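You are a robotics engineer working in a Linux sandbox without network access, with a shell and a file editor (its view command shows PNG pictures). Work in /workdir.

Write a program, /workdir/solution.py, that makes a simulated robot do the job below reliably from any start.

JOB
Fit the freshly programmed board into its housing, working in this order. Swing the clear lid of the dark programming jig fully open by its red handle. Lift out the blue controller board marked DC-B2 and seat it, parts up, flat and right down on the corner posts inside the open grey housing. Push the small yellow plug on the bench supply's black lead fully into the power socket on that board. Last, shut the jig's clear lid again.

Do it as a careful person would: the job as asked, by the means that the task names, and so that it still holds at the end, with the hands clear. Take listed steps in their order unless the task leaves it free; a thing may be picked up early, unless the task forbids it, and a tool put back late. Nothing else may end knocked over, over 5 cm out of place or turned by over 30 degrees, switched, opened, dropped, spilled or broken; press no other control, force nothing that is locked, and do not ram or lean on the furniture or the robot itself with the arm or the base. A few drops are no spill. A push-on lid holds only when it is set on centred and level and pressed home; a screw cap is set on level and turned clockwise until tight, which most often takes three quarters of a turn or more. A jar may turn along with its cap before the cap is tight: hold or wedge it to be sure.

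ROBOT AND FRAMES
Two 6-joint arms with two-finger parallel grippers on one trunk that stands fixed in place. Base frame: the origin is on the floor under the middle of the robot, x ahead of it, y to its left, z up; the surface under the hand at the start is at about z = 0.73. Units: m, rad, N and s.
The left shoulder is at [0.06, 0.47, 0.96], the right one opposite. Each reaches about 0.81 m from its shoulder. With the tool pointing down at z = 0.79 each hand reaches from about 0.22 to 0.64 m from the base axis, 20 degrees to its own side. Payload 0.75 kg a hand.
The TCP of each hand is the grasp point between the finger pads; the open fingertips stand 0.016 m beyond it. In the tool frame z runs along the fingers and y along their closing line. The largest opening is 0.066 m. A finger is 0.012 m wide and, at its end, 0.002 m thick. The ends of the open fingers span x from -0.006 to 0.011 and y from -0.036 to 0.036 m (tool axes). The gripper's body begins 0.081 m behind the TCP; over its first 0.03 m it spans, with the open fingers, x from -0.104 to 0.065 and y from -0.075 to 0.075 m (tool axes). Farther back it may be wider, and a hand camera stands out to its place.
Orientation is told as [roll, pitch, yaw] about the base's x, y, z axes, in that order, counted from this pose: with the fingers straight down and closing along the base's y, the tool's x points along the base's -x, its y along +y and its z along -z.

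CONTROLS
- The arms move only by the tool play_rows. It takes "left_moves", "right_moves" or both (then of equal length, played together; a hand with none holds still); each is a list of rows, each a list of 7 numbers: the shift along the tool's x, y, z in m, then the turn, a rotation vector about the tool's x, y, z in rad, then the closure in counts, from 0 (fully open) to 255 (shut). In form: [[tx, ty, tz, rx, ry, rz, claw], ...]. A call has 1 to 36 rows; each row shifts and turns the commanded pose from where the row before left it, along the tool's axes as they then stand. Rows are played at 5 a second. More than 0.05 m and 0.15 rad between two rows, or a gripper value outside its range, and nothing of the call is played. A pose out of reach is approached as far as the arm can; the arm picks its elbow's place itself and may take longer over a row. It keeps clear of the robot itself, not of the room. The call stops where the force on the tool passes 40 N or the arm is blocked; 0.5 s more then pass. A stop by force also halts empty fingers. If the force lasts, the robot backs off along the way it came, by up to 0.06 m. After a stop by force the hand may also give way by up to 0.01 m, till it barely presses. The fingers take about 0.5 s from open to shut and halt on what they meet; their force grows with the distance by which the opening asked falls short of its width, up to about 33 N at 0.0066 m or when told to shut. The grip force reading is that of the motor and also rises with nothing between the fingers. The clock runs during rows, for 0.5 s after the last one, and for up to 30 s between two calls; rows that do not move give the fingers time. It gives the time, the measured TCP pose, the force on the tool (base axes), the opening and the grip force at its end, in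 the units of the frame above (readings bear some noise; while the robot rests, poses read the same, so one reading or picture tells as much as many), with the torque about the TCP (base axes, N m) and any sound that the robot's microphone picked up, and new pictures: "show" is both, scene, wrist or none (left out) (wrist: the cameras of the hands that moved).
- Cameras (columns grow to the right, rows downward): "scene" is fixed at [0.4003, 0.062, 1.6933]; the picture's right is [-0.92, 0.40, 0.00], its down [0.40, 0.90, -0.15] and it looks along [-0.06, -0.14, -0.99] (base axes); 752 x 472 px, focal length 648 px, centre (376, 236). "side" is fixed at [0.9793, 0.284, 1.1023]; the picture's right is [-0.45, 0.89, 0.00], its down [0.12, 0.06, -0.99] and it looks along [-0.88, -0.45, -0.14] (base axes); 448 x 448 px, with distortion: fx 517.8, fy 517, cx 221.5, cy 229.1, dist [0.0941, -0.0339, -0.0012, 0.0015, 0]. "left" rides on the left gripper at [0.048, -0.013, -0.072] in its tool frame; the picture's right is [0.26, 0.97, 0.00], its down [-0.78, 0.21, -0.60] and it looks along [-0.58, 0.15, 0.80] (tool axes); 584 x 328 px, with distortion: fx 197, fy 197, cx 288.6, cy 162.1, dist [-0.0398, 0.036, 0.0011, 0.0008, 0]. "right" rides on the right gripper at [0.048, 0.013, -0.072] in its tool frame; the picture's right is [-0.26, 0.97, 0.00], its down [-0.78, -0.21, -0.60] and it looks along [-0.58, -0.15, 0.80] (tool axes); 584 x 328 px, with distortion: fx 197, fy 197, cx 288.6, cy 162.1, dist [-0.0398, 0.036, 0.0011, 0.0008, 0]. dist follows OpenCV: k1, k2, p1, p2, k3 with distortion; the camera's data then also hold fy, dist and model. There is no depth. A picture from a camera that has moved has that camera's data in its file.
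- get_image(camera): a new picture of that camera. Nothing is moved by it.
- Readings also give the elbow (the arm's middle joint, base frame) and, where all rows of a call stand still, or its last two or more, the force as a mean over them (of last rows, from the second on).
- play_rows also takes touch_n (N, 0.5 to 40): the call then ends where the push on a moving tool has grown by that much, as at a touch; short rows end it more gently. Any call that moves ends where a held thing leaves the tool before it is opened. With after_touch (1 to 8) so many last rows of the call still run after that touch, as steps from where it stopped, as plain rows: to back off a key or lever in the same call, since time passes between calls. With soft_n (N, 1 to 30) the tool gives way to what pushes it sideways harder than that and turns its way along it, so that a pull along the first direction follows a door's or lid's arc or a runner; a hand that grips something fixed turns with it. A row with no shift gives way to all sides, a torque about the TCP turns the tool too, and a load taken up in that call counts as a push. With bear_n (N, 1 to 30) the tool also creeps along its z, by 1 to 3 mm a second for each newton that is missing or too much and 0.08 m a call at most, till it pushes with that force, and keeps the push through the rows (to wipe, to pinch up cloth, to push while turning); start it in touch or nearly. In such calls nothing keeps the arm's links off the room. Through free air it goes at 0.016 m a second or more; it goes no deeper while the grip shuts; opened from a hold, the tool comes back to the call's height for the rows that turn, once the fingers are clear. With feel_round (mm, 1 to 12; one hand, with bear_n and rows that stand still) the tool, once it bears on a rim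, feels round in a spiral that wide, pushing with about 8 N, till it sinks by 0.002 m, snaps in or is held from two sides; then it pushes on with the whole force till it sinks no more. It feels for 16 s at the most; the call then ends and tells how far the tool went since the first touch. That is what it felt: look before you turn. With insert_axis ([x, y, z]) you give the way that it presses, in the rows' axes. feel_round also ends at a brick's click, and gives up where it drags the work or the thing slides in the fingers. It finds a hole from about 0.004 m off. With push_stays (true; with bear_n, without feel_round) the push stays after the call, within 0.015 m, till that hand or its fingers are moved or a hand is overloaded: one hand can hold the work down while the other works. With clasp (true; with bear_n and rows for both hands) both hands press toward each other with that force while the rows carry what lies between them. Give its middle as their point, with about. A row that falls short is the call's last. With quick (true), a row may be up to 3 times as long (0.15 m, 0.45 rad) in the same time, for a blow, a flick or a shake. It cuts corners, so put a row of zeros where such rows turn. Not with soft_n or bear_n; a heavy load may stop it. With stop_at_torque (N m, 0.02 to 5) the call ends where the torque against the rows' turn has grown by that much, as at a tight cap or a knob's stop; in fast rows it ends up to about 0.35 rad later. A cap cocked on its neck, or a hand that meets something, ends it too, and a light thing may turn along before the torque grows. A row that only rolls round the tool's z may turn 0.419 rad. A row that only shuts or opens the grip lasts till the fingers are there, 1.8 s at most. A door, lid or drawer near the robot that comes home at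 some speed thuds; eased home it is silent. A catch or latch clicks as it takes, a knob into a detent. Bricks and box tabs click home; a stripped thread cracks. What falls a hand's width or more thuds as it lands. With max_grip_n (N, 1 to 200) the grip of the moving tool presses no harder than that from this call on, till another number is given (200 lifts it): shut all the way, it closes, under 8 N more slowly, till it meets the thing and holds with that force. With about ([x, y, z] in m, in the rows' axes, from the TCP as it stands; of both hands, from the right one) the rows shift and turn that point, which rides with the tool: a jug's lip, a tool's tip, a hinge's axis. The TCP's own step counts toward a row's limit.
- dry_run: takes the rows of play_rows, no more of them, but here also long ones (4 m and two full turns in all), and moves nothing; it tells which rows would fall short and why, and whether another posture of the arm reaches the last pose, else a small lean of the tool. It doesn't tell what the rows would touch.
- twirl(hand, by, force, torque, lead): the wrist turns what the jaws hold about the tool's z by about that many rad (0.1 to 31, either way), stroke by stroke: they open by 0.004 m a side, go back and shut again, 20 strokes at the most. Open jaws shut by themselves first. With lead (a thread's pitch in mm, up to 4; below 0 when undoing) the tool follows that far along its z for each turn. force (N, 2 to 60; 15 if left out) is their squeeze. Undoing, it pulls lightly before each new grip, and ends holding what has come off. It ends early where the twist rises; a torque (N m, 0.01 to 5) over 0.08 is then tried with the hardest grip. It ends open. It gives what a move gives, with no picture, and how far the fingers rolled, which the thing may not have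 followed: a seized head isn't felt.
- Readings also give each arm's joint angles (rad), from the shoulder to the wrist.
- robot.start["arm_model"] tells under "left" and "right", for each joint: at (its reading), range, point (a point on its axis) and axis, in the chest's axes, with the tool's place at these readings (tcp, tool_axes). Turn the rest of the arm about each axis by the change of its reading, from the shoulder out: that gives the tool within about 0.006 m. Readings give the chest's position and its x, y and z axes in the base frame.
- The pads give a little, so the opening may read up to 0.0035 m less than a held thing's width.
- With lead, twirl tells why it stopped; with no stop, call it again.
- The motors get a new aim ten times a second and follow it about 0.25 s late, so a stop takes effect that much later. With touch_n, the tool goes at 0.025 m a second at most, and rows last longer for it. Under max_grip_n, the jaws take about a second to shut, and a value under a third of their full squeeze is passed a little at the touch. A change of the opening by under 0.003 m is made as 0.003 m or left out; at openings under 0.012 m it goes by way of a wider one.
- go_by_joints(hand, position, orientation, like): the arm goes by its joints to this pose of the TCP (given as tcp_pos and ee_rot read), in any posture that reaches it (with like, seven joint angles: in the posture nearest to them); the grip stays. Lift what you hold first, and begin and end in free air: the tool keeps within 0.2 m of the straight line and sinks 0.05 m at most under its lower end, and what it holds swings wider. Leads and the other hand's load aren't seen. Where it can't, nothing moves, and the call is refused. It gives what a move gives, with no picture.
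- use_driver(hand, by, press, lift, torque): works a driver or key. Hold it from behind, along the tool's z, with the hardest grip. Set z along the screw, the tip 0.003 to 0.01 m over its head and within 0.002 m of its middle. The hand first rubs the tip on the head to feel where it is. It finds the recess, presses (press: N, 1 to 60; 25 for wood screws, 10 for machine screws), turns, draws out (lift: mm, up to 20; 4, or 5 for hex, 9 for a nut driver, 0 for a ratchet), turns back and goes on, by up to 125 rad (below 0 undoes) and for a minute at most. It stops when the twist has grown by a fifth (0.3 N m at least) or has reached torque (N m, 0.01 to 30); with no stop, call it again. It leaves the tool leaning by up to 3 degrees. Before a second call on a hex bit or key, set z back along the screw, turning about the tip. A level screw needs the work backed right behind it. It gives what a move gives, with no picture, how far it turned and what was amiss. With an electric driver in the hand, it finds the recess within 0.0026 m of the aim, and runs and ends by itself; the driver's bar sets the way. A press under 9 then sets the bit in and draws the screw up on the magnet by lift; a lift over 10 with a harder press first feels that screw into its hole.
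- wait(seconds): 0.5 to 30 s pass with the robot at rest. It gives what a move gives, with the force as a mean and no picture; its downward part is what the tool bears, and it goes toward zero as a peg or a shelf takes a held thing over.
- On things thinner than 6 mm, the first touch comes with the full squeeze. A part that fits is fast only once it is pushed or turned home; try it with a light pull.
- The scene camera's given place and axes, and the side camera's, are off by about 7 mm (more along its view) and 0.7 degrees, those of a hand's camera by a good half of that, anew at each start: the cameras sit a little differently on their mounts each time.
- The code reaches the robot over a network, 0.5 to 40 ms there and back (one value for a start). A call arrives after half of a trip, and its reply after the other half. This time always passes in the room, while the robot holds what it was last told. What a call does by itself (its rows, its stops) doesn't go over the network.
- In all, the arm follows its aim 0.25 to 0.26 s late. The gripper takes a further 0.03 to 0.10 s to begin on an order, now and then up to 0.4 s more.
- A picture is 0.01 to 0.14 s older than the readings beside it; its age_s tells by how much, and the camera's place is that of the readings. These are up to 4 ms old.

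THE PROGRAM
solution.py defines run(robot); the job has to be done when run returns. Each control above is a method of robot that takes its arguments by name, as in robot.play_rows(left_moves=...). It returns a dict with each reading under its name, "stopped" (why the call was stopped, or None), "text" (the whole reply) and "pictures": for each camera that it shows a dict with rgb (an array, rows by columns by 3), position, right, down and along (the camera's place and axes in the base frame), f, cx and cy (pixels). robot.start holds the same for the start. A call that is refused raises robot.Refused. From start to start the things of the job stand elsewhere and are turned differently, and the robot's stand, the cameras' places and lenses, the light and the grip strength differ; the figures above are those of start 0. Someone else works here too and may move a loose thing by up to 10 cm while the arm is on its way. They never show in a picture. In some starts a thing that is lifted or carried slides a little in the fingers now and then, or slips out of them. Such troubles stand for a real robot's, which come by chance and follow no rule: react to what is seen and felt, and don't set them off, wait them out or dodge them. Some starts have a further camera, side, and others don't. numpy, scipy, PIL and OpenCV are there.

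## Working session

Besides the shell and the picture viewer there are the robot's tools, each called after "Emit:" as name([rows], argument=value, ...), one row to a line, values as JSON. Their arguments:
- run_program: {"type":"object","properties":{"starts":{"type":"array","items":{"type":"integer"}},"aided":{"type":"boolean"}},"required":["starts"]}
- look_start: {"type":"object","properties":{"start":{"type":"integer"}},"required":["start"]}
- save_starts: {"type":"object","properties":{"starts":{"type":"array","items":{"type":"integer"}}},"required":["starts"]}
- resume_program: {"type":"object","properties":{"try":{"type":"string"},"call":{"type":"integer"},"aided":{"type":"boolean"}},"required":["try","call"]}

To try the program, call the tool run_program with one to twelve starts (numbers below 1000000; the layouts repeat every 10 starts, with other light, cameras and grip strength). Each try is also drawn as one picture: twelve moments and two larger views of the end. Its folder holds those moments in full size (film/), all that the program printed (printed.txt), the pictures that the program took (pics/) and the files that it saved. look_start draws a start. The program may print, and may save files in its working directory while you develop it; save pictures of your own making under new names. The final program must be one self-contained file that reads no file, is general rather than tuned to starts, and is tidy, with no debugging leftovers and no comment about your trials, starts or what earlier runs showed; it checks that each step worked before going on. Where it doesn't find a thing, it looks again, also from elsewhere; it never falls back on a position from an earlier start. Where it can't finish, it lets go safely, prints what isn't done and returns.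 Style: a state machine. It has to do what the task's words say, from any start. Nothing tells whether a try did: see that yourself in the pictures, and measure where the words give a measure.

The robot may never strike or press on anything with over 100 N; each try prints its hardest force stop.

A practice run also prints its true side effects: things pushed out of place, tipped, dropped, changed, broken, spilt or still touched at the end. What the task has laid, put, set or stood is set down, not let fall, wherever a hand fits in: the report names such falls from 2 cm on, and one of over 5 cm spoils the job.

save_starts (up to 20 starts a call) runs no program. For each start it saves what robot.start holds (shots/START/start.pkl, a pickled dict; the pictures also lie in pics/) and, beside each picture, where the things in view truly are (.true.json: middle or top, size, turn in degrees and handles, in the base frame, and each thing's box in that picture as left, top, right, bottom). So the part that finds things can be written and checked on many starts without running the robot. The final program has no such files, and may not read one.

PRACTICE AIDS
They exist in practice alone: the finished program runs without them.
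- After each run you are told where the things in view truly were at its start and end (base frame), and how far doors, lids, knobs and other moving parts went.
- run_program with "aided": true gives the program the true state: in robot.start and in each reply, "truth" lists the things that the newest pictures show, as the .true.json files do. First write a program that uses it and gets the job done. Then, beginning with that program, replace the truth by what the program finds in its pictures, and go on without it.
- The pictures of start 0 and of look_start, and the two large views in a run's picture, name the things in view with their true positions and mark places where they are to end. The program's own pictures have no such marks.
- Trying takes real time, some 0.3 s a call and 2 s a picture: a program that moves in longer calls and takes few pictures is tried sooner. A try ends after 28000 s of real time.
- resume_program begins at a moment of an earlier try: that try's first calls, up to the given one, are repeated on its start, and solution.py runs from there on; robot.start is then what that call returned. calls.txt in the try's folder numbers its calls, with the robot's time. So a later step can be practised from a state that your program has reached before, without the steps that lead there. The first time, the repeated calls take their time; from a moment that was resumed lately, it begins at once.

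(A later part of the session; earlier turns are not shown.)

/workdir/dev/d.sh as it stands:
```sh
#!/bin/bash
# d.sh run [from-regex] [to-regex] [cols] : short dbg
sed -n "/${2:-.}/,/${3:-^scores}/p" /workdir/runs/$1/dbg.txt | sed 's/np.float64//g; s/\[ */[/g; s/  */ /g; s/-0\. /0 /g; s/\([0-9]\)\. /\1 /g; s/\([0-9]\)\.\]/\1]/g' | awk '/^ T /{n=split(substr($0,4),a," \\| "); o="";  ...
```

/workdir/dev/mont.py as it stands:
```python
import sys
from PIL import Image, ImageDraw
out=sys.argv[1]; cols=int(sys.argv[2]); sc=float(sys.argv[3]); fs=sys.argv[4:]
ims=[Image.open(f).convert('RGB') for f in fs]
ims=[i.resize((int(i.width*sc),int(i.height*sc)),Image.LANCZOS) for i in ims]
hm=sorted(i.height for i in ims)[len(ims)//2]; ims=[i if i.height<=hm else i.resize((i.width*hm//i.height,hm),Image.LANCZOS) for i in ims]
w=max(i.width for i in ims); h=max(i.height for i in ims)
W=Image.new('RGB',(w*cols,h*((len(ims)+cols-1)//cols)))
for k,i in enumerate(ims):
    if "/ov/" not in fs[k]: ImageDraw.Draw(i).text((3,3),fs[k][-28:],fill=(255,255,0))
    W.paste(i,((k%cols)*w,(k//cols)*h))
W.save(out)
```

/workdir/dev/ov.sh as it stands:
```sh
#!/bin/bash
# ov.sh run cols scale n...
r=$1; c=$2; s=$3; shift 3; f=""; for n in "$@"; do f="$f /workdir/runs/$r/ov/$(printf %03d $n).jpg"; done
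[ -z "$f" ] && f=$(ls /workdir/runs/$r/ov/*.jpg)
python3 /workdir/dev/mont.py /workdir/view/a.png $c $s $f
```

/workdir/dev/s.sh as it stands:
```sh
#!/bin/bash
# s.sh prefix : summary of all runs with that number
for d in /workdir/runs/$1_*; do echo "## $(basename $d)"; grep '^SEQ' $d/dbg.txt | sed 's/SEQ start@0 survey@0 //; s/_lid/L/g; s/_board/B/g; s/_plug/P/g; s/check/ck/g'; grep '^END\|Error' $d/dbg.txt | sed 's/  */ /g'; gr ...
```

View /workdir/view/c.png

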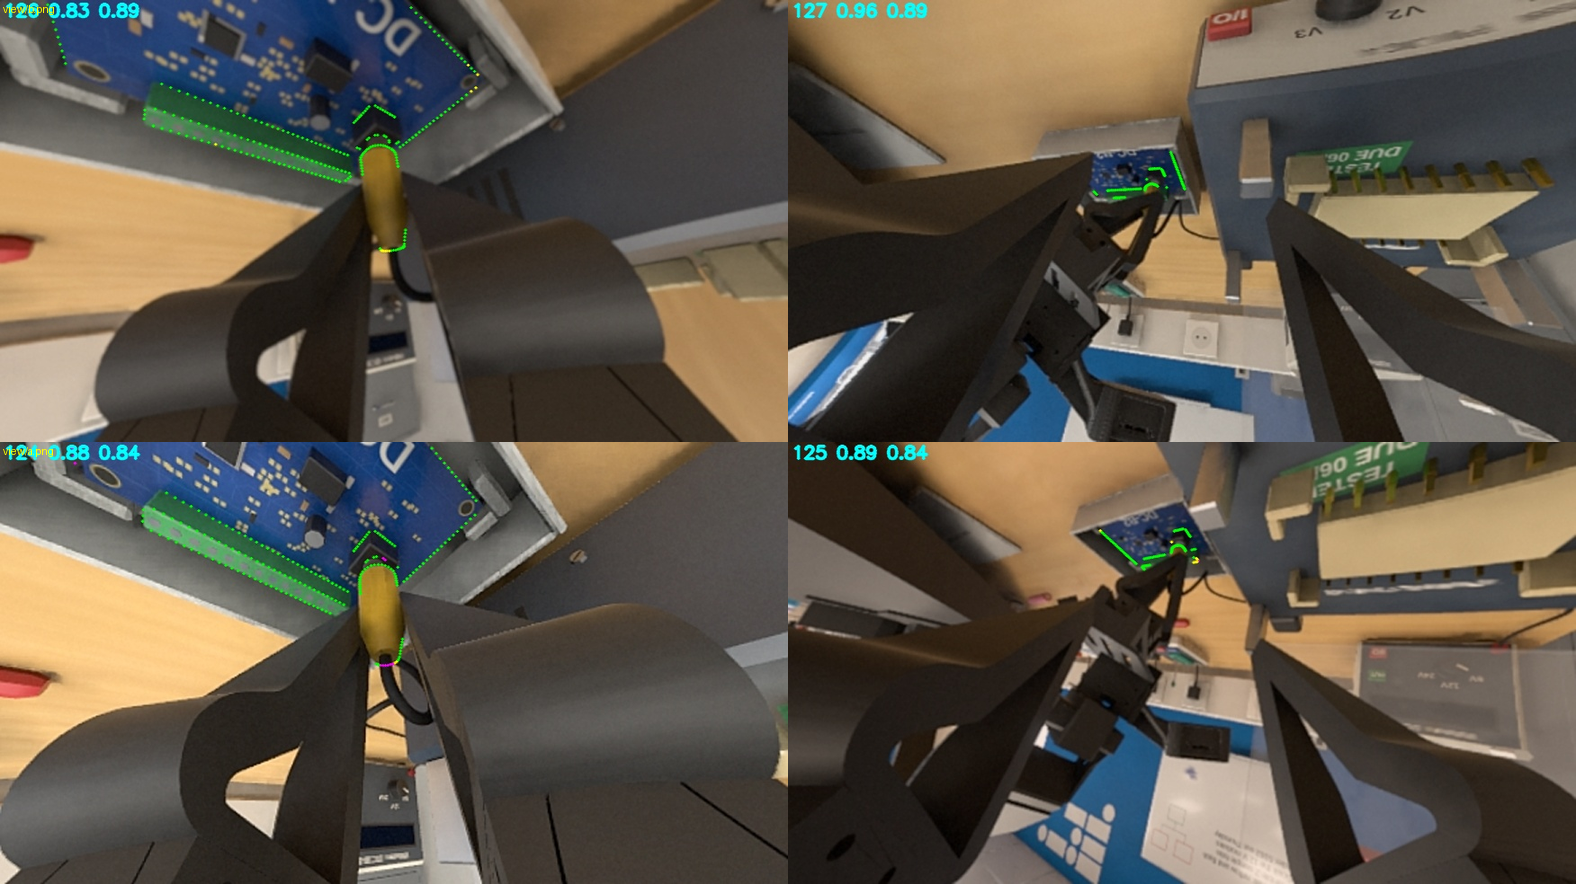

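Emit:
run_program(starts=[50,52,53,54,56,57,58,59], aided=true)

```text
start 50: the program ran to its end; ended at 320 s after 162 calls; force stops 0; side effects: none; picture: runs/023_start50/film.png
truly, at the start (base frame, m): programming jig lid middle [0.487, 0.036, 0.843], turned to -0.0 degrees (shut 0.0, open 95.0); controller board middle [0.484, 0.039, 0.823], turned -135.0 degrees; controller housing top [0.375, -0.12, 0.741], turned -135.0 degrees; supply lead plug middle [0.441, -0.17, 0.748], turned -67.0 degrees; programming jig power button middle [0.367, 0.038, 0.758], slid to -0.0 (shut 0.0, open 0.002); firmware dial middle [0.396, 0.078, 0.76], turned to 0.0 degrees (shut 0.0, open 90.0); controller housing middle [0.375, -0.12, 0.746], turned -135.0 degrees; jig test key middle [0.45, 0.121, 0.75], slid to -0.0 (shut 0.0, open 0.002); memory chip middle [0.365, -0.314, 0.734], turned -138.0 degrees; programming jig middle [0.491, 0.032, 0.788], turned -135.0 degrees; jig program key middle [0.477, 0.148, 0.75], slid to -0.0 (shut 0.0, open 0.002); memory chip middle [0.333, -0.346, 0.734], turned -135.0 degrees; programming jig plug middle [0.558, -0.163, 0.751], turned -135.0 degrees; memory chip middle [0.301, -0.378, 0.734], turned -132.0 degrees; programming jig cord middle [0.537, -0.094, 0.746]; housing cover middle [0.12, -0.262, 0.734], turned -135.0 degrees
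truly, at the end (base frame, m): programming jig lid middle [0.487, 0.038, 0.843], turned to -0.0 degrees (shut 0.0, open 95.0); controller board middle [0.375, -0.118, 0.747], turned -135.0 degrees; controller housing top [0.374, -0.12, 0.741], turned -135.0 degrees; supply lead plug middle [0.398, -0.098, 0.772], turned -26.0 degrees; memory chip middle [0.301, -0.378, 0.734], turned -132.0 degrees; memory chip middle [0.333, -0.346, 0.734], turned -135.0 degrees; memory chip middle [0.365, -0.314, 0.734], turned -138.0 degrees; chip erase key middle [0.448, -0.479, 0.762], slid to -0.0 (shut 0.0, open 0.002); terminal screwdriver middle [0.409, -0.381, 0.738], turned -140.0 degrees; chip write key middle [0.473, -0.453, 0.762], slid to -0.0 (shut 0.0, open 0.002); lithium cell middle [0.218, -0.464, 0.739], turned -133.0 degrees; lithium cell middle [0.25, -0.496, 0.739], turned -135.0 degrees; lithium cell middle [0.183, -0.428, 0.739], turned -131.0 degrees; chip socket lever middle [0.51, -0.547, 0.814], turned to 85.0 degrees (shut 0.0, open 85.0); charger start key middle [0.358, -0.569, 0.76], slid to -0.0 (shut 0.0, open 0.002); charger storage key middle [0.322, -0.604, 0.76], slid to -0.0 (shut 0.0, open 0.002)
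truly, parts that move: programming jig lid turns from 0 (shut) to 95 (open) degrees: -0 at the start, -0 to 95 on the way, -0 at the end; programming jig power button slides from 0 (shut) to 2 (open) mm: -0 at the start, -0 to -0 on the way, -0 at the end; firmware dial turns from 0 (shut) to 90 (open) degrees: 0 at the start, 0 to 0 on the way, 0 at the end; jig test key slides from 0 (shut) to 2 (open) mm: -0 at the start, -0 to -0 on the way, -0 at the end; jig program key slides from 0 (shut) to 2 (open) mm: -0 at the start, -0 to -0 on the way, -0 at the end; chip erase key slides from 0 (shut) to 2 (open) mm: -0 at the start, -0 to -0 on the way, -0 at the end; chip write key slides from 0 (shut) to 2 (open) mm: -0 at the start, -0 to -0 on the way, -0 at the end; charger start key slides from 0 (shut) to 2 (open) mm: -0 at the start, -0 to -0 on the way, -0 at the end

start 52: the program ran to its end; ended at 324 s after 163 calls; force stops 0; side effects: none; picture: runs/023_start52/film.png
truly, at the start (base frame, m): programming jig lid middle [0.522, 0.072, 0.843], turned to -0.0 degrees (shut 0.0, open 95.0); controller board middle [0.52, 0.074, 0.823], turned -135.0 degrees; controller housing top [0.41, -0.085, 0.741], turned -135.0 degrees; supply lead plug middle [0.542, -0.17, 0.748], turned -1.0 degrees; programming jig power button middle [0.403, 0.074, 0.758], slid to -0.0 (shut 0.0, open 0.002); firmware dial middle [0.431, 0.114, 0.76], turned to 0.0 degrees (shut 0.0, open 90.0); controller housing middle [0.41, -0.085, 0.746], turned -135.0 degrees; housing cover middle [0.156, -0.226, 0.734], turned -135.0 degrees; jig test key middle [0.485, 0.157, 0.75], slid to -0.0 (shut 0.0, open 0.002); programming jig middle [0.527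, 0.067, 0.788], turned -135.0 degrees; memory chip middle [0.4, -0.279, 0.734], turned -138.0 degrees; jig program key middle [0.512, 0.184, 0.75], slid to -0.0 (shut 0.0, open 0.002); memory chip middle [0.368, -0.31, 0.734], turned -135.0 degrees; memory chip middle [0.337, -0.342, 0.734], turned -132.0 degrees
truly, at the end (base frame, m): programming jig lid middle [0.522, 0.074, 0.843], turned to -0.0 degrees (shut 0.0, open 95.0); controller board middle [0.41, -0.085, 0.747], turned -133.0 degrees; controller housing top [0.41, -0.085, 0.741], turned -135.0 degrees; supply lead plug middle [0.432, -0.064, 0.772], turned -50.0 degrees; memory chip middle [0.337, -0.342, 0.734], turned -132.0 degrees; memory chip middle [0.368, -0.31, 0.734], turned -135.0 degrees; lithium cell middle [0.254, -0.428, 0.739], turned -133.0 degrees; lithium cell middle [0.219, -0.393, 0.739], turned -131.0 degrees; lithium cell middle [0.286, -0.46, 0.739], turned -135.0 degrees; memory chip middle [0.4, -0.279, 0.734], turned -138.0 degrees; chip erase key middle [0.483, -0.443, 0.762], slid to -0.0 (shut 0.0, open 0.002); charger start key middle [0.393, -0.533, 0.76], slid to -0.0 (shut 0.0, open 0.002); terminal screwdriver middle [0.444, -0.345, 0.738], turned -140.0 degrees; chip write key middle [0.508, -0.418, 0.762], slid to -0.0 (shut 0.0, open 0.002); charger storage key middle [0.358, -0.568, 0.76], slid to -0.0 (shut 0.0, open 0.002); chip socket lever middle [0.546, -0.512, 0.814], turned to 85.0 degrees (shut 0.0, open 85.0)
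truly, parts that move: programming jig lid turns from 0 (shut) to 95 (open) degrees: -0 at the start, -0 to 95 on the way, -0 at the end; programming jig power button slides from 0 (shut) to 2 (open) mm: -0 at the start, -0 to -0 on the way, -0 at the end; firmware dial turns from 0 (shut) to 90 (open) degrees: 0 at the start, 0 to 0 on the way, 0 at the end; jig test key slides from 0 (shut) to 2 (open) mm: -0 at the start, -0 to -0 on the way, -0 at the end; jig program key slides from 0 (shut) to 2 (open) mm: -0 at the start, -0 to -0 on the way, -0 at the end; chip erase key slides from 0 (shut) to 2 (open) mm: -0 at the start, -0 to -0 on the way, -0 at the end; charger start key slides from 0 (shut) to 2 (open) mm: -0 at the start, -0 to -0 on the way, -0 at the end; chip write key slides from 0 (shut) to 2 (open) mm: -0 at the start, -0 to -0 on the way, -0 at the end

start 53: the program ran to its end; ended at 372 s after 206 calls; force stops 0; side effects: none; picture: runs/023_start53/film.png
truly, at the start (base frame, m): programming jig lid middle [0.452, 0.001, 0.843], turned to -0.0 degrees (shut 0.0, open 95.0); controller board middle [0.449, 0.004, 0.823], turned -135.0 degrees; controller housing top [0.339, -0.156, 0.741], turned -135.0 degrees; supply lead plug middle [0.44, -0.271, 0.748], turned -122.0 degrees; firmware dial middle [0.36, 0.043, 0.76], turned to 0.0 degrees (shut 0.0, open 90.0); programming jig power button middle [0.332, 0.003, 0.758], slid to -0.0 (shut 0.0, open 0.002); jig test key middle [0.415, 0.086, 0.75], slid to -0.0 (shut 0.0, open 0.002); controller housing middle [0.339, -0.156, 0.746], turned -135.0 degrees; programming jig middle [0.456, -0.004, 0.788], turned -135.0 degrees; jig program key middle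 [0.442, 0.113, 0.75], slid to -0.0 (shut 0.0, open 0.002); memory chip middle [0.33, -0.349, 0.734], turned -138.0 degrees; programming jig plug middle [0.523, -0.198, 0.751], turned -135.0 degrees; programming jig cord middle [0.501, -0.129, 0.746]; memory chip middle [0.298, -0.381, 0.734], turned -135.0 degrees; terminal screwdriver middle [0.373, -0.416, 0.738], turned -140.0 degrees; memory chip middle [0.266, -0.413, 0.734], turned -132.0 degrees
truly, at the end (base frame, m): programming jig lid middle [0.511, -0.058, 0.918], turned to 95.0 degrees (shut 0.0, open 95.0); controller board middle [0.341, -0.155, 0.747], turned -136.0 degrees; controller housing top [0.339, -0.155, 0.741], turned -136.0 degrees; supply lead plug middle [0.43, -0.298, 0.737], turned 163.0 degrees; memory chip middle [0.298, -0.381, 0.734], turned -135.0 degrees; memory chip middle [0.33, -0.349, 0.734], turned -138.0 degrees; memory chip middle [0.266, -0.413, 0.734], turned -132.0 degrees; terminal screwdriver middle [0.373, -0.416, 0.738], turned -140.0 degrees; chip write key middle [0.438, -0.489, 0.762], slid to -0.0 (shut 0.0, open 0.002); chip erase key middle [0.412, -0.514, 0.762], slid to -0.0 (shut 0.0, open 0.002); chip socket lever middle [0.475, -0.583, 0.814], turned to 85.0 degrees (shut 0.0, open 85.0); lithium cell middle [0.183, -0.499, 0.739], turned -133.0 degrees; chip socket jaw middle [0.467, -0.552, 0.77], slid to 0.0034 (shut 0.0, open 0.003); lithium cell middle [0.215, -0.531, 0.739], turned -135.0 degrees; lithium cell middle [0.148, -0.464, 0.739], turned -131.0 degrees; charger start key middle [0.322, -0.604, 0.76], slid to -0.0 (shut 0.0, open 0.002)
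truly, parts that move: programming jig lid turns from 0 (shut) to 95 (open) degrees: -0 at the start, -0 to 95 on the way, 95 at the end; firmware dial turns from 0 (shut) to 90 (open) degrees: 0 at the start, 0 to 0 on the way, 0 at the end; programming jig power button slides from 0 (shut) to 2 (open) mm: -0 at the start, -0 to -0 on the way, -0 at the end; jig test key slides from 0 (shut) to 2 (open) mm: -0 at the start, -0 to -0 on the way, -0 at the end; jig program key slides from 0 (shut) to 2 (open) mm: -0 at the start, -0 to -0 on the way, -0 at the end; chip write key slides from 0 (shut) to 2 (open) mm: -0 at the start, -0 to -0 on the way, -0 at the end; chip erase key slides from 0 (shut) to 2 (open) mm: -0 at the start, -0 to -0 on the way, -0 at the end; chip socket lever turns from 0 (shut) to 85 (open) degrees: 85 at the start, 85 to 85 on the way, 85 at the end
Not done: plug the supply lead in; shut the jig's lid

start 54: the program ran to its end; ended at 368 s after 191 calls; force stops 1, the hardest at 45 N; side effects: none; picture: runs/023_start54/film.png
truly, at the start (base frame, m): programming jig lid middle [0.487, 0.036, 0.843], turned to -0.0 degrees (shut 0.0, open 95.0); controller board middle [0.484, 0.039, 0.823], turned -135.0 degrees; controller housing top [0.375, -0.12, 0.741], turned -135.0 degrees; supply lead plug middle [0.433, -0.291, 0.748], turned -3.0 degrees; programming jig power button middle [0.367, 0.038, 0.758], slid to -0.0 (shut 0.0, open 0.002); jig spring pins middle [0.484, 0.039, 0.813], slid to 0.0012 (shut 0.0, open 0.001); firmware dial middle [0.396, 0.078, 0.76], turned to 0.0 degrees (shut 0.0, open 90.0); controller housing middle [0.375, -0.12, 0.746], turned -135.0 degrees; jig test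 key middle [0.45, 0.121, 0.75], slid to -0.0 (shut 0.0, open 0.002); programming jig middle [0.491, 0.032, 0.788], turned -135.0 degrees; memory chip middle [0.365, -0.314, 0.734], turned -138.0 degrees; jig program key middle [0.477, 0.148, 0.75], slid to -0.0 (shut 0.0, open 0.002); memory chip middle [0.333, -0.346, 0.734], turned -135.0 degrees; memory chip middle [0.301, -0.378, 0.734], turned -132.0 degrees; housing cover middle [0.12, -0.262, 0.734], turned -135.0 degrees; programming jig plug middle [0.558, -0.163, 0.751], turned -135.0 degrees
truly, at the end (base frame, m): programming jig lid middle [0.491, 0.038, 0.843], turned to -0.0 degrees (shut 0.0, open 95.0); controller board middle [0.374, -0.119, 0.747], turned -135.0 degrees; controller housing top [0.374, -0.12, 0.741], turned -135.0 degrees; supply lead plug middle [0.397, -0.099, 0.772], turned -12.0 degrees; memory chip middle [0.301, -0.378, 0.734], turned -132.0 degrees; memory chip middle [0.333, -0.346, 0.734], turned -135.0 degrees; memory chip middle [0.365, -0.314, 0.734], turned -138.0 degrees; lithium cell middle [0.183, -0.428, 0.739], turned -131.0 degrees; lithium cell middle [0.218, -0.464, 0.739], turned -133.0 degrees; terminal screwdriver middle [0.409, -0.381, 0.738], turned -140.0 degrees; lithium cell middle [0.25, -0.496, 0.739], turned -135.0 degrees; chip erase key middle [0.448, -0.479, 0.762], slid to -0.0 (shut 0.0, open 0.002); chip write key middle [0.473, -0.453, 0.762], slid to -0.0 (shut 0.0, open 0.002); charger start key middle [0.358, -0.569, 0.76], slid to -0.0 (shut 0.0, open 0.002); housing cover middle [0.12, -0.262, 0.734], turned -135.0 degrees; chip socket lever middle [0.51, -0.547, 0.814], turned to 85.0 degrees (shut 0.0, open 85.0)
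truly, parts that move: programming jig lid turns from 0 (shut) to 95 (open) degrees: -0 at the start, -0 to 95 on the way, -0 at the end; programming jig power button slides from 0 (shut) to 2 (open) mm: -0 at the start, -0 to -0 on the way, -0 at the end; jig spring pins slides from 0 (shut) to 1 (open) mm: 1.2 at the start, 0 to 1.2 on the way, -0 at the end; firmware dial turns from 0 (shut) to 90 (open) degrees: 0 at the start, 0 to 0 on the way, 0 at the end; jig test key slides from 0 (shut) to 2 (open) mm: -0 at the start, -0 to -0 on the way, -0 at the end; jig program key slides from 0 (shut) to 2 (open) mm: -0 at the start, -0 to -0 on the way, -0 at the end; chip erase key slides from 0 (shut) to 2 (open) mm: -0 at the start, -0 to -0 on the way, -0 at the end; chip write key slides from 0 (shut) to 2 (open) mm: -0 at the start, -0 to -0 on the way, -0 at the end

start 56: the program ran to its end; ended at 387 s after 199 calls; force stops 1, the hardest at 40 N; side effects: none; picture: runs/023_start56/film.png
truly, at the start (base frame, m): programming jig lid middle [0.558, 0.036, 0.843], turned to -0.0 degrees (shut 0.0, open 95.0); controller board middle [0.555, 0.039, 0.823], turned -135.0 degrees; controller housing top [0.446, -0.12, 0.741], turned -135.0 degrees; supply lead plug middle [0.558, -0.238, 0.748], turned -11.0 degrees; housing cover middle [0.191, -0.262, 0.734], turned -135.0 degrees; controller housing middle [0.446, -0.12, 0.746], turned -135.0 degrees; firmware dial middle [0.466, 0.078, 0.76], turned to 0.0 degrees (shut 0.0, open 90.0); microwave timer dial middle [0.307, 1.136, 0.948], turned to 0.0 degrees (shut 0.0, open 300.0); memory chip middle [0.436, -0.314, 0.734], turned -138.0 degrees
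truly, at the end (base frame, m): programming jig lid middle [0.552, 0.032, 0.843], turned to -0.0 degrees (shut 0.0, open 95.0); controller board middle [0.445, -0.115, 0.747], turned -134.0 degrees; controller housing top [0.444, -0.117, 0.741], turned -134.0 degrees; supply lead plug middle [0.468, -0.095, 0.772], turned -27.0 degrees; lithium cell middle [0.254, -0.428, 0.739], turned -131.0 degrees; memory chip middle [0.372, -0.378, 0.734], turned -132.0 degrees; lithium cell middle [0.289, -0.464, 0.739], turned -133.0 degrees; memory chip middle [0.404, -0.346, 0.734], turned -135.0 degrees; lithium cell middle [0.321, -0.496, 0.739], turned -135.0 degrees; housing cover middle [0.191, -0.262, 0.734], turned -135.0 degrees; memory chip middle [0.436, -0.314, 0.734], turned -138.0 degrees; terminal screwdriver middle [0.48, -0.381, 0.738], turned -140.0 degrees; key fob middle [0.173, -0.538, 0.733], turned -120.0 degrees; charger start key middle [0.429, -0.568, 0.76], slid to -0.0 (shut 0.0, open 0.002); chip erase key middle [0.518, -0.479, 0.762], slid to -0.0 (shut 0.0, open 0.002); charger storage key middle [0.393, -0.604, 0.76], slid to -0.0 (shut 0.0, open 0.002)
truly, parts that move: programming jig lid turns from 0 (shut) to 95 (open) degrees: -0 at the start, -0 to 95 on the way, -0 at the end; firmware dial turns from 0 (shut) to 90 (open) degrees: 0 at the start, 0 to 0 on the way, 0 at the end; microwave timer dial turns from 0 (shut) to 300 (open) degrees: 0 at the start, 0 to 0 on the way, 0 at the end; jig test key slides from 0 (shut) to 2 (open) mm: -0 at the start, -0 to -0 on the way, -0 at the end; jig program key slides from 0 (shut) to 2 (open) mm: -0 at the start, -0 to -0 on the way, -0 at the end; chip erase key slides from 0 (shut)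 to 2 (open) mm: -0 at the start, -0 to -0 on the way, -0 at the end; charger start key slides from 0 (shut) to 2 (open) mm: -0 at the start, -0 to -0 on the way, -0 at the end; chip write key slides from 0 (shut) to 2 (open) mm: -0 at the start, -0 to -0 on the way, -0 at the end

start 57: the program ran to its end; ended at 361 s after 178 calls; force stops 0; side effects: none; picture: runs/023_start57/film.png
truly, at the start (base frame, m): programming jig lid middle [0.522, 0.072, 0.843], turned to -0.0 degrees (shut 0.0, open 95.0); controller board middle [0.52, 0.074, 0.823], turned -135.0 degrees; controller housing top [0.41, -0.085, 0.741], turned -135.0 degrees; supply lead plug middle [0.548, -0.312, 0.748], turned -66.0 degrees; controller housing middle [0.41, -0.085, 0.746], turned -135.0 degrees; memory chip middle [0.4, -0.279, 0.734], turned -138.0 degrees; memory chip middle [0.368, -0.31, 0.734], turned -135.0 degrees; housing cover middle [0.156, -0.226, 0.734], turned -135.0 degrees; memory chip middle [0.337, -0.342, 0.734], turned -132.0 degrees; terminal screwdriver middle [0.444, -0.346, 0.738], turned -140.0 degrees; programming jig power button middle [0.403, 0.074, 0.758], slid to -0.0 (shut 0.0, open 0.002); lithium cell middle [0.218, -0.393, 0.739], turned -131.0 degrees; programming jig plug middle [0.594, -0.127, 0.751], turned -135.0 degrees; lithium cell middle [0.254, -0.428, 0.739], turned -133.0 degrees; programming jig cord middle [0.572, -0.058, 0.746]
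truly, at the end (base frame, m): programming jig lid middle [0.522, 0.076, 0.843], turned to -0.0 degrees (shut 0.0, open 95.0); controller board middle [0.408, -0.082, 0.747], turned -135.0 degrees; controller housing top [0.409, -0.083, 0.741], turned -134.0 degrees; supply lead plug middle [0.431, -0.062, 0.772], turned -80.0 degrees; memory chip middle [0.337, -0.342, 0.734], turned -132.0 degrees; lithium cell middle [0.218, -0.393, 0.739], turned -131.0 degrees; lithium cell middle [0.254, -0.428, 0.739], turned -133.0 degrees; memory chip middle [0.368, -0.31, 0.734], turned -135.0 degrees; lithium cell middle [0.286, -0.46, 0.739], turned -135.0 degrees; memory chip middle [0.4, -0.279, 0.734], turned -138.0 degrees; charger start key middle [0.393, -0.533, 0.76], slid to -0.0 (shut 0.0, open 0.002); chip erase key middle [0.483, -0.443, 0.762], slid to -0.0 (shut 0.0, open 0.002); terminal screwdriver middle [0.444, -0.346, 0.738], turned -140.0 degrees; chip write key middle [0.508, -0.418, 0.762], slid to -0.0 (shut 0.0, open 0.002); housing cover middle [0.156, -0.226, 0.734], turned -135.0 degrees; charger storage key middle [0.358, -0.569, 0.76], slid to -0.0 (shut 0.0, open 0.002)
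truly, parts that move: programming jig lid turns from 0 (shut) to 95 (open) degrees: -0 at the start, -0 to 95 on the way, -0 at the end; programming jig power button slides from 0 (shut) to 2 (open) mm: -0 at the start, -0 to -0 on the way, -0 at the end; firmware dial turns from 0 (shut) to 90 (open) degrees: 0 at the start, 0 to 0 on the way, 0 at the end; jig program key slides from 0 (shut) to 2 (open) mm: -0 at the start, -0 to -0 on the way, -0 at the end; jig test key slides from 0 (shut) to 2 (open) mm: -0 at the start, -0 to -0 on the way, -0 at the end; chip erase key slides from 0 (shut) to 2 (open) mm: -0 at the start, -0 to -0 on the way, -0 at the end; charger start key slides from 0 (shut) to 2 (open) mm: -0 at the start, -0 to -0 on the way, -0 at the end; chip write key slides from 0 (shut) to 2 (open) mm: -0 at the start, -0 to -0 on the way, -0 at the end

start 58: the program ran to its end; ended at 323 s after 162 calls; force stops 0; side effects: none; picture: runs/023_start58/film.png
truly, at the start (base frame, m): programming jig lid middle [0.487, 0.036, 0.843], turned to -0.0 degrees (shut 0.0, open 95.0); controller board middle [0.484, 0.039, 0.823], turned -135.0 degrees; controller housing top [0.375, -0.12, 0.741], turned -135.0 degrees; supply lead plug middle [0.417, -0.246, 0.748], turned -105.0 degrees; programming jig power button middle [0.367, 0.038, 0.758], slid to -0.0 (shut 0.0, open 0.002); firmware dial middle [0.396, 0.078, 0.76], turned to 0.0 degrees (shut 0.0, open 90.0); controller housing middle [0.375, -0.12, 0.746], turned -135.0 degrees; jig test key middle [0.45, 0.121, 0.75], slid to -0.0 (shut 0.0, open 0.002); memory chip middle [0.365, -0.314, 0.734], turned -138.0 degrees; programming jig middle [0.491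, 0.032, 0.788], turned -135.0 degrees; memory chip middle [0.333, -0.346, 0.734], turned -135.0 degrees; jig program key middle [0.477, 0.148, 0.75], slid to -0.0 (shut 0.0, open 0.002); memory chip middle [0.301, -0.378, 0.734], turned -132.0 degrees; programming jig plug middle [0.558, -0.163, 0.751], turned -135.0 degrees; housing cover middle [0.12, -0.262, 0.734], turned -135.0 degrees; terminal screwdriver middle [0.409, -0.381, 0.738], turned -140.0 degrees
truly, at the end (base frame, m): programming jig lid middle [0.487, 0.037, 0.843], turned to -0.0 degrees (shut 0.0, open 95.0); controller board middle [0.374, -0.12, 0.747], turned -136.0 degrees; controller housing top [0.375, -0.12, 0.741], turned -135.0 degrees; supply lead plug middle [0.397, -0.1, 0.772], turned -91.0 degrees; memory chip middle [0.301, -0.378, 0.734], turned -132.0 degrees; memory chip middle [0.333, -0.346, 0.734], turned -135.0 degrees; memory chip middle [0.365, -0.314, 0.734], turned -138.0 degrees; terminal screwdriver middle [0.409, -0.381, 0.738], turned -140.0 degrees; chip erase key middle [0.448, -0.479, 0.762], slid to -0.0 (shut 0.0, open 0.002); lithium cell middle [0.218, -0.464, 0.739], turned -133.0 degrees; chip write key middle [0.473, -0.453, 0.762], slid to -0.0 (shut 0.0, open 0.002); lithium cell middle [0.183, -0.428, 0.739], turned -131.0 degrees; lithium cell middle [0.25, -0.496, 0.739], turned -135.0 degrees; chip socket lever middle [0.51, -0.547, 0.814], turned to 85.0 degrees (shut 0.0, open 85.0); charger start key middle [0.358, -0.569, 0.76], slid to -0.0 (shut 0.0, open 0.002); charger storage key middle [0.322, -0.604, 0.76], slid to -0.0 (shut 0.0, open 0.002)
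truly, parts that move: programming jig lid turns from 0 (shut) to 95 (open) degrees: -0 at the start, -0 to 95 on the way, -0 at the end; programming jig power button slides from 0 (shut) to 2 (open) mm: -0 at the start, -0 to -0 on the way, -0 at the end; firmware dial turns from 0 (shut) to 90 (open) degrees: 0 at the start, 0 to 0 on the way, 0 at the end; jig test key slides from 0 (shut) to 2 (open) mm: -0 at the start, -0 to -0 on the way, -0 at the end; jig program key slides from 0 (shut) to 2 (open) mm: -0 at the start, -0 to -0 on the way, -0 at the end; chip erase key slides from 0 (shut) to 2 (open) mm: -0 at the start, -0 to -0 on the way, -0 at the end; chip write key slides from 0 (shut) to 2 (open) mm: -0 at the start, -0 to -0 on the way, -0 at the end; charger start key slides from 0 (shut) to 2 (open) mm: -0 at the start, -0 to -0 on the way, -0 at the end

start 59: the program ran to its end; ended at 373 s after 172 calls; force stops 0; side effects: none; picture: runs/023_start59/film.png
truly, at the start (base frame, m): programming jig lid middle [0.522, 0.072, 0.843], turned to -0.0 degrees (shut 0.0, open 95.0); controller board middle [0.52, 0.074, 0.823], turned -135.0 degrees; controller housing top [0.41, -0.085, 0.741], turned -135.0 degrees; supply lead plug middle [0.412, -0.236, 0.748], turned -61.0 degrees; firmware dial middle [0.431, 0.114, 0.76], turned to 0.0 degrees (shut 0.0, open 90.0); programming jig power button middle [0.403, 0.074, 0.758], slid to -0.0 (shut 0.0, open 0.002); controller housing middle [0.41, -0.085, 0.746], turned -135.0 degrees; jig test key middle [0.485, 0.157, 0.75], slid to -0.0 (shut 0.0, open 0.002); housing cover middle [0.156, -0.226, 0.734], turned -135.0 degrees; jig program key middle [0.512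, 0.184, 0.75], slid to -0.0 (shut 0.0, open 0.002); programming jig middle [0.527, 0.067, 0.788], turned -135.0 degrees; memory chip middle [0.4, -0.279, 0.734], turned -138.0 degrees; memory chip middle [0.368, -0.31, 0.734], turned -135.0 degrees; memory chip middle [0.337, -0.342, 0.734], turned -132.0 degrees
truly, at the end (base frame, m): programming jig lid middle [0.522, 0.074, 0.843], turned to -0.0 degrees (shut 0.0, open 95.0); controller board middle [0.407, -0.083, 0.747], turned -135.0 degrees; controller housing top [0.409, -0.084, 0.741], turned -135.0 degrees; supply lead plug middle [0.43, -0.063, 0.772], turned -48.0 degrees; memory chip middle [0.337, -0.342, 0.734], turned -132.0 degrees; lithium cell middle [0.254, -0.428, 0.739], turned -133.0 degrees; memory chip middle [0.368, -0.31, 0.734], turned -135.0 degrees; lithium cell middle [0.219, -0.393, 0.739], turned -131.0 degrees; lithium cell middle [0.286, -0.46, 0.739], turned -135.0 degrees; memory chip middle [0.4, -0.279, 0.734], turned -138.0 degrees; chip erase key middle [0.483, -0.443, 0.762], slid to -0.0 (shut 0.0, open 0.002); charger start key middle [0.393, -0.533, 0.76], slid to -0.0 (shut 0.0, open 0.002); terminal screwdriver middle [0.444, -0.345, 0.738], turned -140.0 degrees; chip write key middle [0.508, -0.418, 0.762], slid to -0.0 (shut 0.0, open 0.002); charger storage key middle [0.358, -0.568, 0.76], slid to -0.0 (shut 0.0, open 0.002); chip socket lever middle [0.546, -0.512, 0.814], turned to 85.0 degrees (shut 0.0, open 85.0)
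truly, parts that move: programming jig lid turns from 0 (shut) to 95 (open) degrees: -0 at the start, -0 to 95 on the way, -0 at the end; firmware dial turns from 0 (shut) to 90 (open) degrees: 0 at the start, 0 to 0 on the way, 0 at the end; programming jig power button slides from 0 (shut) to 2 (open) mm: -0 at the start, -0 to -0 on the way, -0 at the end; jig test key slides from 0 (shut) to 2 (open) mm: -0 at the start, -0 to -0 on the way, -0 at the end; jig program key slides from 0 (shut) to 2 (open) mm: -0 at the start, -0 to -0 on the way, -0 at the end; chip erase key slides from 0 (shut) to 2 (open) mm: -0 at the start, -0 to -0 on the way, -0 at the end; charger start key slides from 0 (shut) to 2 (open) mm: -0 at the start, -0 to -0 on the way, -0 at the end; chip write key slides from 0 (shut) to 2 (open) mm: -0 at the start, -0 to -0 on the way, -0 at the end
```

```bash
cd /workdir; dev/s.sh 023; dev/d.sh 023_start53 '== find_plug' '== find_plug 1[3-9]' 150 | head -70
```

```text
## 023_start50
openL@4 ck_open@42 takeB@48 seatB@61 ckB@82 findP@87 takeP@89 aimP@106 pushP@124 ckP@129 shutL@135 ck_shut@158 finish@161
END board [-2.1 -0.7 1. ] t 0 plug [ 0.4 -0.1 25. ] t 0 done 4 935s
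125 'snap';155 'click';

## 023_start52
openL@4 ck_open@40 takeB@46 seatB@60 ckB@82 findP@87 takeP@89 aimP@105 pushP@124 ckP@129 shutL@135 ck_shut@159 finish@162
END board [0. 0. 1.] t 0 plug [ 0.4 0.2 25. ] t 0 done 4 950s
125 'snap';156 'click';

## 023_start53
openL@4 ck_open@39 takeB@45 seatB@61 ckB@85 findP@90 takeP@92 aimP@108 pushP@124 aimP@133 pushP@150 aimP@161 pushP@177 aimP@190 give_up@192 finish@201
END board [-1.4 1.4 1. ] t 0 plug [ -65.3 -162.7 -10. ] t 90 done 2 1426s

## 023_start54
openL@4 ck_open@42 takeB@48 seatB@60 ckB@84 findP@89 takeP@91 aimP@108 pushP@127 aimP@136 pushP@152 ckP@159 shutL@165 ck_shut@187 finish@190
END board [-0.7 -0.7 1. ] t 0 plug [ 0.4 -0.1 25. ] t 0 done 4 1135s
9 (left hand): 45 N ;155 'snap';183 'click';

## 023_start56
openL@9 ck_open@45 takeB@51 seatB@67 ckB@90 findP@95 takeP@97 aimP@114 pushP@132 aimP@141 pushP@157 ckP@166 shutL@172 ck_shut@195 finish@198
END board [-2.1 -0.7 1. ] t 0 plug [ 0.4 -0.7 25. ] t 0 done 4 1135s
35 (right hand): 40 N ;162 'snap';192 'click';

## 023_start57
openL@4 ck_open@47 takeB@53 seatB@71 ckB@96 findP@101 takeP@103 aimP@119 pushP@140 ckP@146 shutL@152 ck_shut@174 finish@177
END board [-0. -1.4 1. ] t 0 plug [ 0.4 -0.1 25. ] t 0 done 4 1058s
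142 'snap';169 'click';

## 023_start58
openL@4 ck_open@39 takeB@45 seatB@62 ckB@84 findP@89 takeP@91 aimP@108 pushP@123 ckP@129 shutL@135 ck_shut@158 finish@161
END board [ 0.7 -0.7 1. ] t 0 plug [ 0.4 0.4 25. ] t 0 done 4 918s
125 'snap';155 'click';

## 023_start59
openL@4 ck_open@40 takeB@46 seatB@64 ckB@87 findP@92 takeP@94 aimP@113 pushP@134 ckP@139 shutL@145 ck_shut@168 finish@171
END board [ 0.7 -2.1 1. ] t 0 plug [ 0.4 -0.1 25. ] t 0 done 4 967s
135 'snap';165 'click';

== find_plug 90 lid 95
91 l at [308.6 362.5 1072.1] miss [1.4 -2.5 -2.1] 0.9 w65.7 
 T | brd 341,-155,747 y-136 t0 | lid 95.0 | plg 440,-271,748 y-122 t0
== take_plug 92 lid 95
93 r at [301.1 -161.2 830.7] miss [4 0.7 3.5] 0.6 w65.7 
 T | hou 339,-155,746 y-136 t0 | jig 456,-3,788 y-135 t0
 agree r [334 -144.1 730 ] y45.5 t0.0 twist [-0.4 0.2 0.2] shift [-1.1 9.1 -1.2]
95 r at [427.4 -269.9 859.4] miss [2.1 -1.9 -1.1] 0.4 w65.7 
97 r at [427.8 -257.6 829.1] miss [-0.7 0.2 0.6] 0.3 w65.7 
 choice [(19.528458167860748), 12] 0.03 0.0s
99 r grip (0.026,) w25.7 0.0
100 r at [426.3 -264.7 834.7] miss [-1.8 -1.4 -2.1] 0.6 w25.7 
102 r at [432.7 -263.7 801.3] miss [-0.3 -0.3 2 ] 0.3 w25.7 
104 r at [436.6 -262.7 780.6] miss [0.7 -0.6 0.2] 0.2 w25.7 
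106 r at [442.5 -262.2 759.6] miss [0.5 0.6 -0.4] 0.4 w25.7 
107 r grip (0,) w12.2 33.3
108 r at [442.5 -263.5 814.4] miss [0.5 1.6 0.3] 0.4 w12.2 
== aim_plug 108 lid 95
 choice [-10] 0.00 0.0s
109 r at [357.9 -125.5 818.5] miss [-1.8 1.4 -0.4] 0.6 w12.2 
 choice [(-93.47713986108467), 25, 0.22] 0.00 0.1s
110 l at [371.8 16.2 865.2] miss [5.3 0.2 6.6] 1.1 w65.7 
 T | plg 358,-135,808 y-149 t3
 agree r [334 -144.1 743 ] y45.5 t0.0 twist [-1 -1.9 0.2] shift [-5.7 10.3 -1 ]
 agree l [334 -144.1 743 ] y45.5 t0.0 twist [-0.5 -1.3 1.4] shift [-10.6 9.6 5 ]
 plugerr [1.4 0.4 -0.6] foot [-1.4 1.5 36.2] tilt 8/3 held [-2.3 0 4.3]
113 r at [359.7 -126.3 791.9] miss [-1 1.7 0.7] 0.4 w12.2 
114 r at [358.9 -123.3 792.7] miss [-0.2 -1.3 -0.1] 0.4 w12.2 
 T | plg 362,-134,786 y-149 t6
 agree r [334 -144.1 743 ] y45.5 t0.0 twist [-1 -1.7 0.3] shift [-6.5 9.6 -0.8]
 agree l [334 -144.1 743 ] y45.5 t0.0 twist [-0.3 -1.4 1.2] shift [-10.7 9.1 5 ]
 plugerr [1.3 -0.9 -1.1] foot [-1.2 2.3 13.4] tilt 5/6 held [-2.3 -0.2 3.4]
117 r at [358.2 -124.3 786.2] miss [0.1 0 -0.4] 0.2 w12.2 
 T | plg 363,-135,779 y-149 t1
 agree r [334 -144.1 743 ] y45.5 t0.0 twist [-1.1 -1.8 0.4] shift [-5.9 10.3 -0.8]
 agree l [334 -144.1 743 ] y45.5 t0.0 twist [-0.5 -1.4 0.7] shift [-9.8 8.5 3.9]
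 plugerr [1.5 0.7 -0.7] foot [1.6 -0.5 6.9] tilt 3/1 held [-2.3 0.1 3.8]
120 r at [358.2 -125 784 ] miss [0.3 0.3 0.2] 0.3 w12.2 
 T | plg 362,-136,777 y-150 t4
 agree r [334 -144.1 743 ] y45.5 t0.0 twist [-1.2 -1.6 0.2] shift [-6 10.2 -1 ]
 agree l [334 -144.1 743 ] y45.5 t0.0 twist [-0.6 -1.9 1.9] shift [-13.2 9 4.4]
 plugerr [3.4 -0.2 -3 ] foot [-0.1 -1.6 2.4] tilt 1/4 held [-0.2 -0.4 1.7]
123 r at [356.2 -123.6 786.7] miss [0.4 -0.1 -0.3] 0.1 w12.2 
124 r at [356.6 -122.6 779 ] miss [0 -1.1 -0.6] 0.4 F[0 0 -0.5] read [2.8 3.4 5.2] w12.2 s0.439
== push_plug 124 lid 95
125 r at [356.7 -122.7 778.2] miss [-0.1 0.1 -0.2] 0.2 F[0.3 0.3 -4 ] read [0.9 1.4 12.5] w12.2 s0.438
126 r at [356.6 -122.5 778.1] miss [0 -0.1 -0.1] 0.2 F[0.3 0.5 -6 ] read [-3.9 -6.3 13.9] w12.2 s0.438
127 r at [356.6 -122.3 778 ] miss [0 -0.3 0 ] 0.3 F[0.5 0.6 -8 ] read [-0.8 -2.8 18.7] w12.2 s0.438
128 r at [356.5 -122.3 778 ] miss [0.1 -0.3 0 ] 0.5 F[0.6 0.6 -10 ] read [-0.3 0.9 21.5] w12.2 s0.438
129 r at [356.4 -122.2 777.6] miss [0.2 -0.4 0.4] 0.6 F[0.8 0.6 -12 ] read [1.1 2.4 25.7] w12.2 s0.438
130 r at [356.4 -121.7 777.3] miss [0.2 -0.9 0.7] 0.6 F[1 0.6 -14 ] read [3.4 5.3 28.3] w12.2 s0.438
131 r at [356.4 -122.2 777.2] miss [0.2 -0.4 0.8] 0.7 F[1.2 0.3 -16 ] read [-6 -5.2 27.5] w12.2 s0.438
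133 r at [356.9 -123.2 796 ] miss [-0.3 1 1.7] 0.3 w12.2 
== aim_plug 133 lid 95
 choice [-20] 0.01 0.0s
134 r at [356.1 -124.2 816 ] miss [0.6 0.4 0.4] 0.3 w12.2 
 choice [(-93.47713986108468), 25, 0.22] 0.00 0.1s
135 l at [375.1 15.3 871.2] miss [2 1.1 0.6] 0.4 w65.7 
 T | plg 360,-134,811 y-163 t1
 agree r [334 -144.1 743 ] y45.5 t0.0 twist [-1 -2.3 0.4] shift [-7.6 9 -0.6]
 agree l [334 -144.1 743 ] y45.5 t0.0 twist [0 -1.7 2.2] shift [-14 10.7 9.1]
 plugerr [4 -2 -4] foot [-1.1 -2.3 35.9] tilt 5/1 held [0.8 -0.8 1.9]
138 r at [356.9 -121.7 794.7] miss [-0.6 -1.6 0.7] 0.4 w12.2 
139 r at [356.1 -123.5 794.8] miss [0.2 0.2 0.6] 0.1 w12.2 
 T | plg 361,-133,788 y-163 t5
 agree r [334 -144.1 743 ] y45.5 t0.0 twist [-1 -2.1 0.5] shift [-7.6 8.8 -0.5]
 agree l [334 -144.1 743 ] y45.5 t0.0 twist [0 -1.8 2.1] shift [-13.8 11 8.5]
 plugerr [2.4 -1.9 -1.7] foot [-1.5 1.5 14.7] tilt 2/5 held [-0.5 -0.7 2.8]
142 r at [356.7 -123.5 786 ] miss [0.6 -0.2 0.2] 0.1 w12.2 
 T | plg 362,-132,779 y-163 t3
```

```bash
cd /workdir && dev/d.sh 023_start53 '== aim_plug 133' '== finish' 130 | grep -v agree | sed -n '12,200p'; dev/ov.sh 023_start53 2 0.9 118 119 121 122
```

```text
142 r at [356.7 -123.5 786 ] miss [0.6 -0.2 0.2] 0.1 w12.2 
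 T | plg 362,-132,779 y-163 t3
 plugerr [2.4 -1.9 -1.6] foot [0.3 1.3 5.8] tilt 1/3 held [-0.9 -0.6 3 ]
145 r at [357.7 -124.2 785.1] miss [-0.1 0.3 0 ] 0.2 w12.2 
 T | plg 362,-134,779 y-163 t2
 plugerr [3.4 -1.1 -3.1] foot [-0.1 -0.5 4.3] tilt 1/2 held [-0.3 -0.7 2.1]
148 r at [357.4 -124.2 786.2] miss [-0.5 0.6 -0.2] 0.3 w12.2 
149 r at [356.8 -123.3 786.4] miss [0.1 -0.3 -0.4] 0.4 w12.2 
150 r at [356.9 -123.8 778.6] miss [0 0.2 -0.6] 0.2 F[0 0 -0.5] read [0.3 -1.4 4.3] w12.2 s0.447
== push_plug 150 lid 95
151 r at [356.9 -123.7 778.1] miss [0 -0.1 -0.5] 0.1 F[0.3 0.3 -4 ] read [-1.6 -2.1 10.7] w12.2 s0.447
152 r at [357.1 -123.4 777.9] miss [-0.2 -0.4 -0.3] 0.3 F[0.4 0.4 -6 ] read [4.4 6.5 17 ] w12.2 s0.447
153 r at [356.9 -123.4 777.9] miss [0 -0.4 -0.3] 0.5 F[0.4 0.4 -8 ] read [-4.1 -5.3 17.7] w12.2 s0.447
154 r at [357 -123.4 777.8] miss [-0.1 -0.4 -0.2] 0.6 F[0.6 0.3 -10 ] read [-4.7 -5.9 21.5] w12.2 s0.447
155 r at [357.1 -123.5 777.6] miss [-0.2 -0.3 0 ] 0.9 F[0.6 0.3 -12 ] read [-2.1 -2.7 23.4] w12.2 s0.448
156 r at [357 -123.3 777 ] miss [-0.1 -0.5 0.6] 1.0 F[0.7 0.3 -14 ] read [3.3 3.7 26.7] w12.2 s0.447
157 r at [356.9 -123.4 776.8] miss [0 -0.4 0.8] 1.0 F[0.7 0.2 -16 ] read [-1.6 -0.7 28.9] w12.2 s0.447
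158 r at [356.8 -123.7 776.6] miss [0.1 -0.1 1 ] 1.2 F[0.9 0.1 -18 ] read [-3.7 -3.6 30.1] w12.2 s0.447
159 r at [356.4 -124.2 776.5] miss [0.5 0.4 1.1] 1.3 F[1.1 0.2 -20 ] read [-4.1 -3.3 31.6] w12.2 s0.447
161 r at [357 -125.4 795.8] miss [-0.1 1 1.3] 0.3 w12.2 
== aim_plug 161 lid 95
 choice [-30] 0.00 0.0s
162 r at [356.5 -123.7 816.3] miss [0.5 0 -0.3] 0.2 w12.2 
 choice [(-108.47713986108468), 25, 0.22] 0.27 0.1s
163 l at [412.5 5.5 870.2] miss [0.3 0.8 1.7] 0.5 w65.7 
 T | plg 362,-132,812 y-175 t1
 T | plg 362,-131,812 y-175 t1
 plugerr [3.5 -2.6 -3.6] foot [0.6 -0.1 37 ] tilt 2/1 held [0.1 -0.6 2.3]
166 r at [357.5 -122.9 795.3] miss [-0.6 -0.7 -0.5] 0.3 w12.2 
 T | plg 363,-132,789 y-175 t2
 plugerr [3.8 -1.4 -4 ] foot [1.2 -0.3 13.5] tilt 1/2 held [0.3 -0.6 1.4]
169 r at [355.9 -123.3 786.7] miss [0.8 -0.1 1 ] 0.2 w12.2 
170 r at [356.6 -123.4 788.1] miss [0.1 0 -0.4] 0.1 w12.2 
 T | plg 362,-132,783 y-175 t2
 plugerr [3.2 -1.8 -4.6] foot [0.2 1.2 6.8] tilt 2/2 held [0 -0.5 1.5]
173 r at [357.6 -123.8 786.3] miss [-0.9 0.3 0.2] 0.0 w12.2 
 T | plg 363,-133,780 y-175 t3
 plugerr [3.4 -1.8 -2.7] foot [0.1 -1.5 5.8] tilt 1/3 held [-0.1 -0.9 2.2]
176 r at [356.7 -123.8 785.5] miss [0.2 0.5 0.4] 0.2 w12.2 
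177 r at [356.2 -124.1 778.6] miss [0.7 0.8 -0.7] 0.4 F[0 0 -0.5] read [-5.8 -8.9 3.7] w12.2 s0.455
== push_plug 177 lid 95
178 r at [355.9 -124.3 777.8] miss [0.3 0.2 -0.2] 0.1 F[0.3 0.3 -4 ] read [-6.8 -9.9 11.4] w12.2 s0.455
179 r at [356.2 -123.8 777.6] miss [0 -0.3 0 ] 0.2 F[0.5 0.6 -6 ] read [1.4 2.1 16.5] w12.2 s0.455
180 r at [356.5 -123.6 777.7] miss [-0.3 -0.5 -0.1] 0.3 F[0.7 0.6 -8 ] read [-3.9 -3.8 17 ] w12.2 s0.455
181 r at [356.6 -123.5 777.6] miss [-0.4 -0.6 0 ] 0.5 F[0.7 0.5 -10 ] read [-3.1 -3.2 20.6] w12.2 s0.455
182 r at [356.5 -123.5 777.5] miss [-0.3 -0.6 0.1] 0.6 F[0.6 0.3 -12 ] read [-0.2 0.7 25.6] w12.2 s0.455
183 r at [356.5 -123.5 777.4] miss [-0.3 -0.6 0.2] 0.7 F[0.6 0.2 -14 ] read [-3.6 -3.1 27.2] w12.2 s0.455
184 r at [356.5 -123.7 777.2] miss [-0.3 -0.4 0.4] 0.9 F[0.5 0 -16 ] read [-4.1 -5.4 28.6] w12.2 s0.455
185 r at [356.2 -123.7 776.8] miss [0 -0.4 0.8] 1.1 F[0.5 0 -18 ] read [-3.1 -2.1 31.2] w12.2 s0.455
186 r at [356.2 -124.1 775.9] miss [0 0 1.7] 1.5 F[0.7 -0.1 -20 ] read [0.2 -0.3 33.2] w12.2 s0.455
187 r at [355.9 -124 774.6] miss [0.3 -0.1 3 ] 1.4 F[0.8 0.1 -22 ] read [-3.5 -2 34.8] w12.2 s0.455
188 r at [355.9 -124.2 774.2] miss [0.3 0.1 3.4] 1.7 F[1.1 0.2 -24 ] read [-0.4 -1.1 38.2] w12.2 s0.455
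190 r at [356.3 -124.7 792.5] miss [-0.3 0.8 2.2] 0.4 w12.2 
== aim_plug 190 lid 95
 choice [-70] 0.03 0.0s
191 r at [357.6 -123.2 816.2] miss [-0.3 -0.6 -0.3] 0.2 w12.2 
 choice [(-18.47713986108468), 25, 0.22] 0.02 0.0s
== give_up 192 lid 95
194 r at [356.1 -124.9 824.3] miss [1.6 1.7 21.9] 0.6 w12.2 
195 r at [438.2 -262.7 840.8] miss [4.3 0.5 5.4] 0.9 w12.2 
196 r at [440.7 -264.3 768.8] miss [1.8 2.1 2.8] 0.7 w12.2 
197 r at [442.5 -261 772.1] miss [0 -1.2 -0.5] 0.3 w12.2 
198 r at [441.4 -263.1 758.7] miss [1.1 0.9 0.9] 0.6 F[0 0 -0.5] read [-3.6 -1.1 4.6] w12.2 s0.405
200 r grip (0.026,) w26.1 0.1
201 r at [433.3 -266.8 828.2] miss [-2.1 0.3 -0.1] 0.2 w26.1 
== finish 201 lid 95
```

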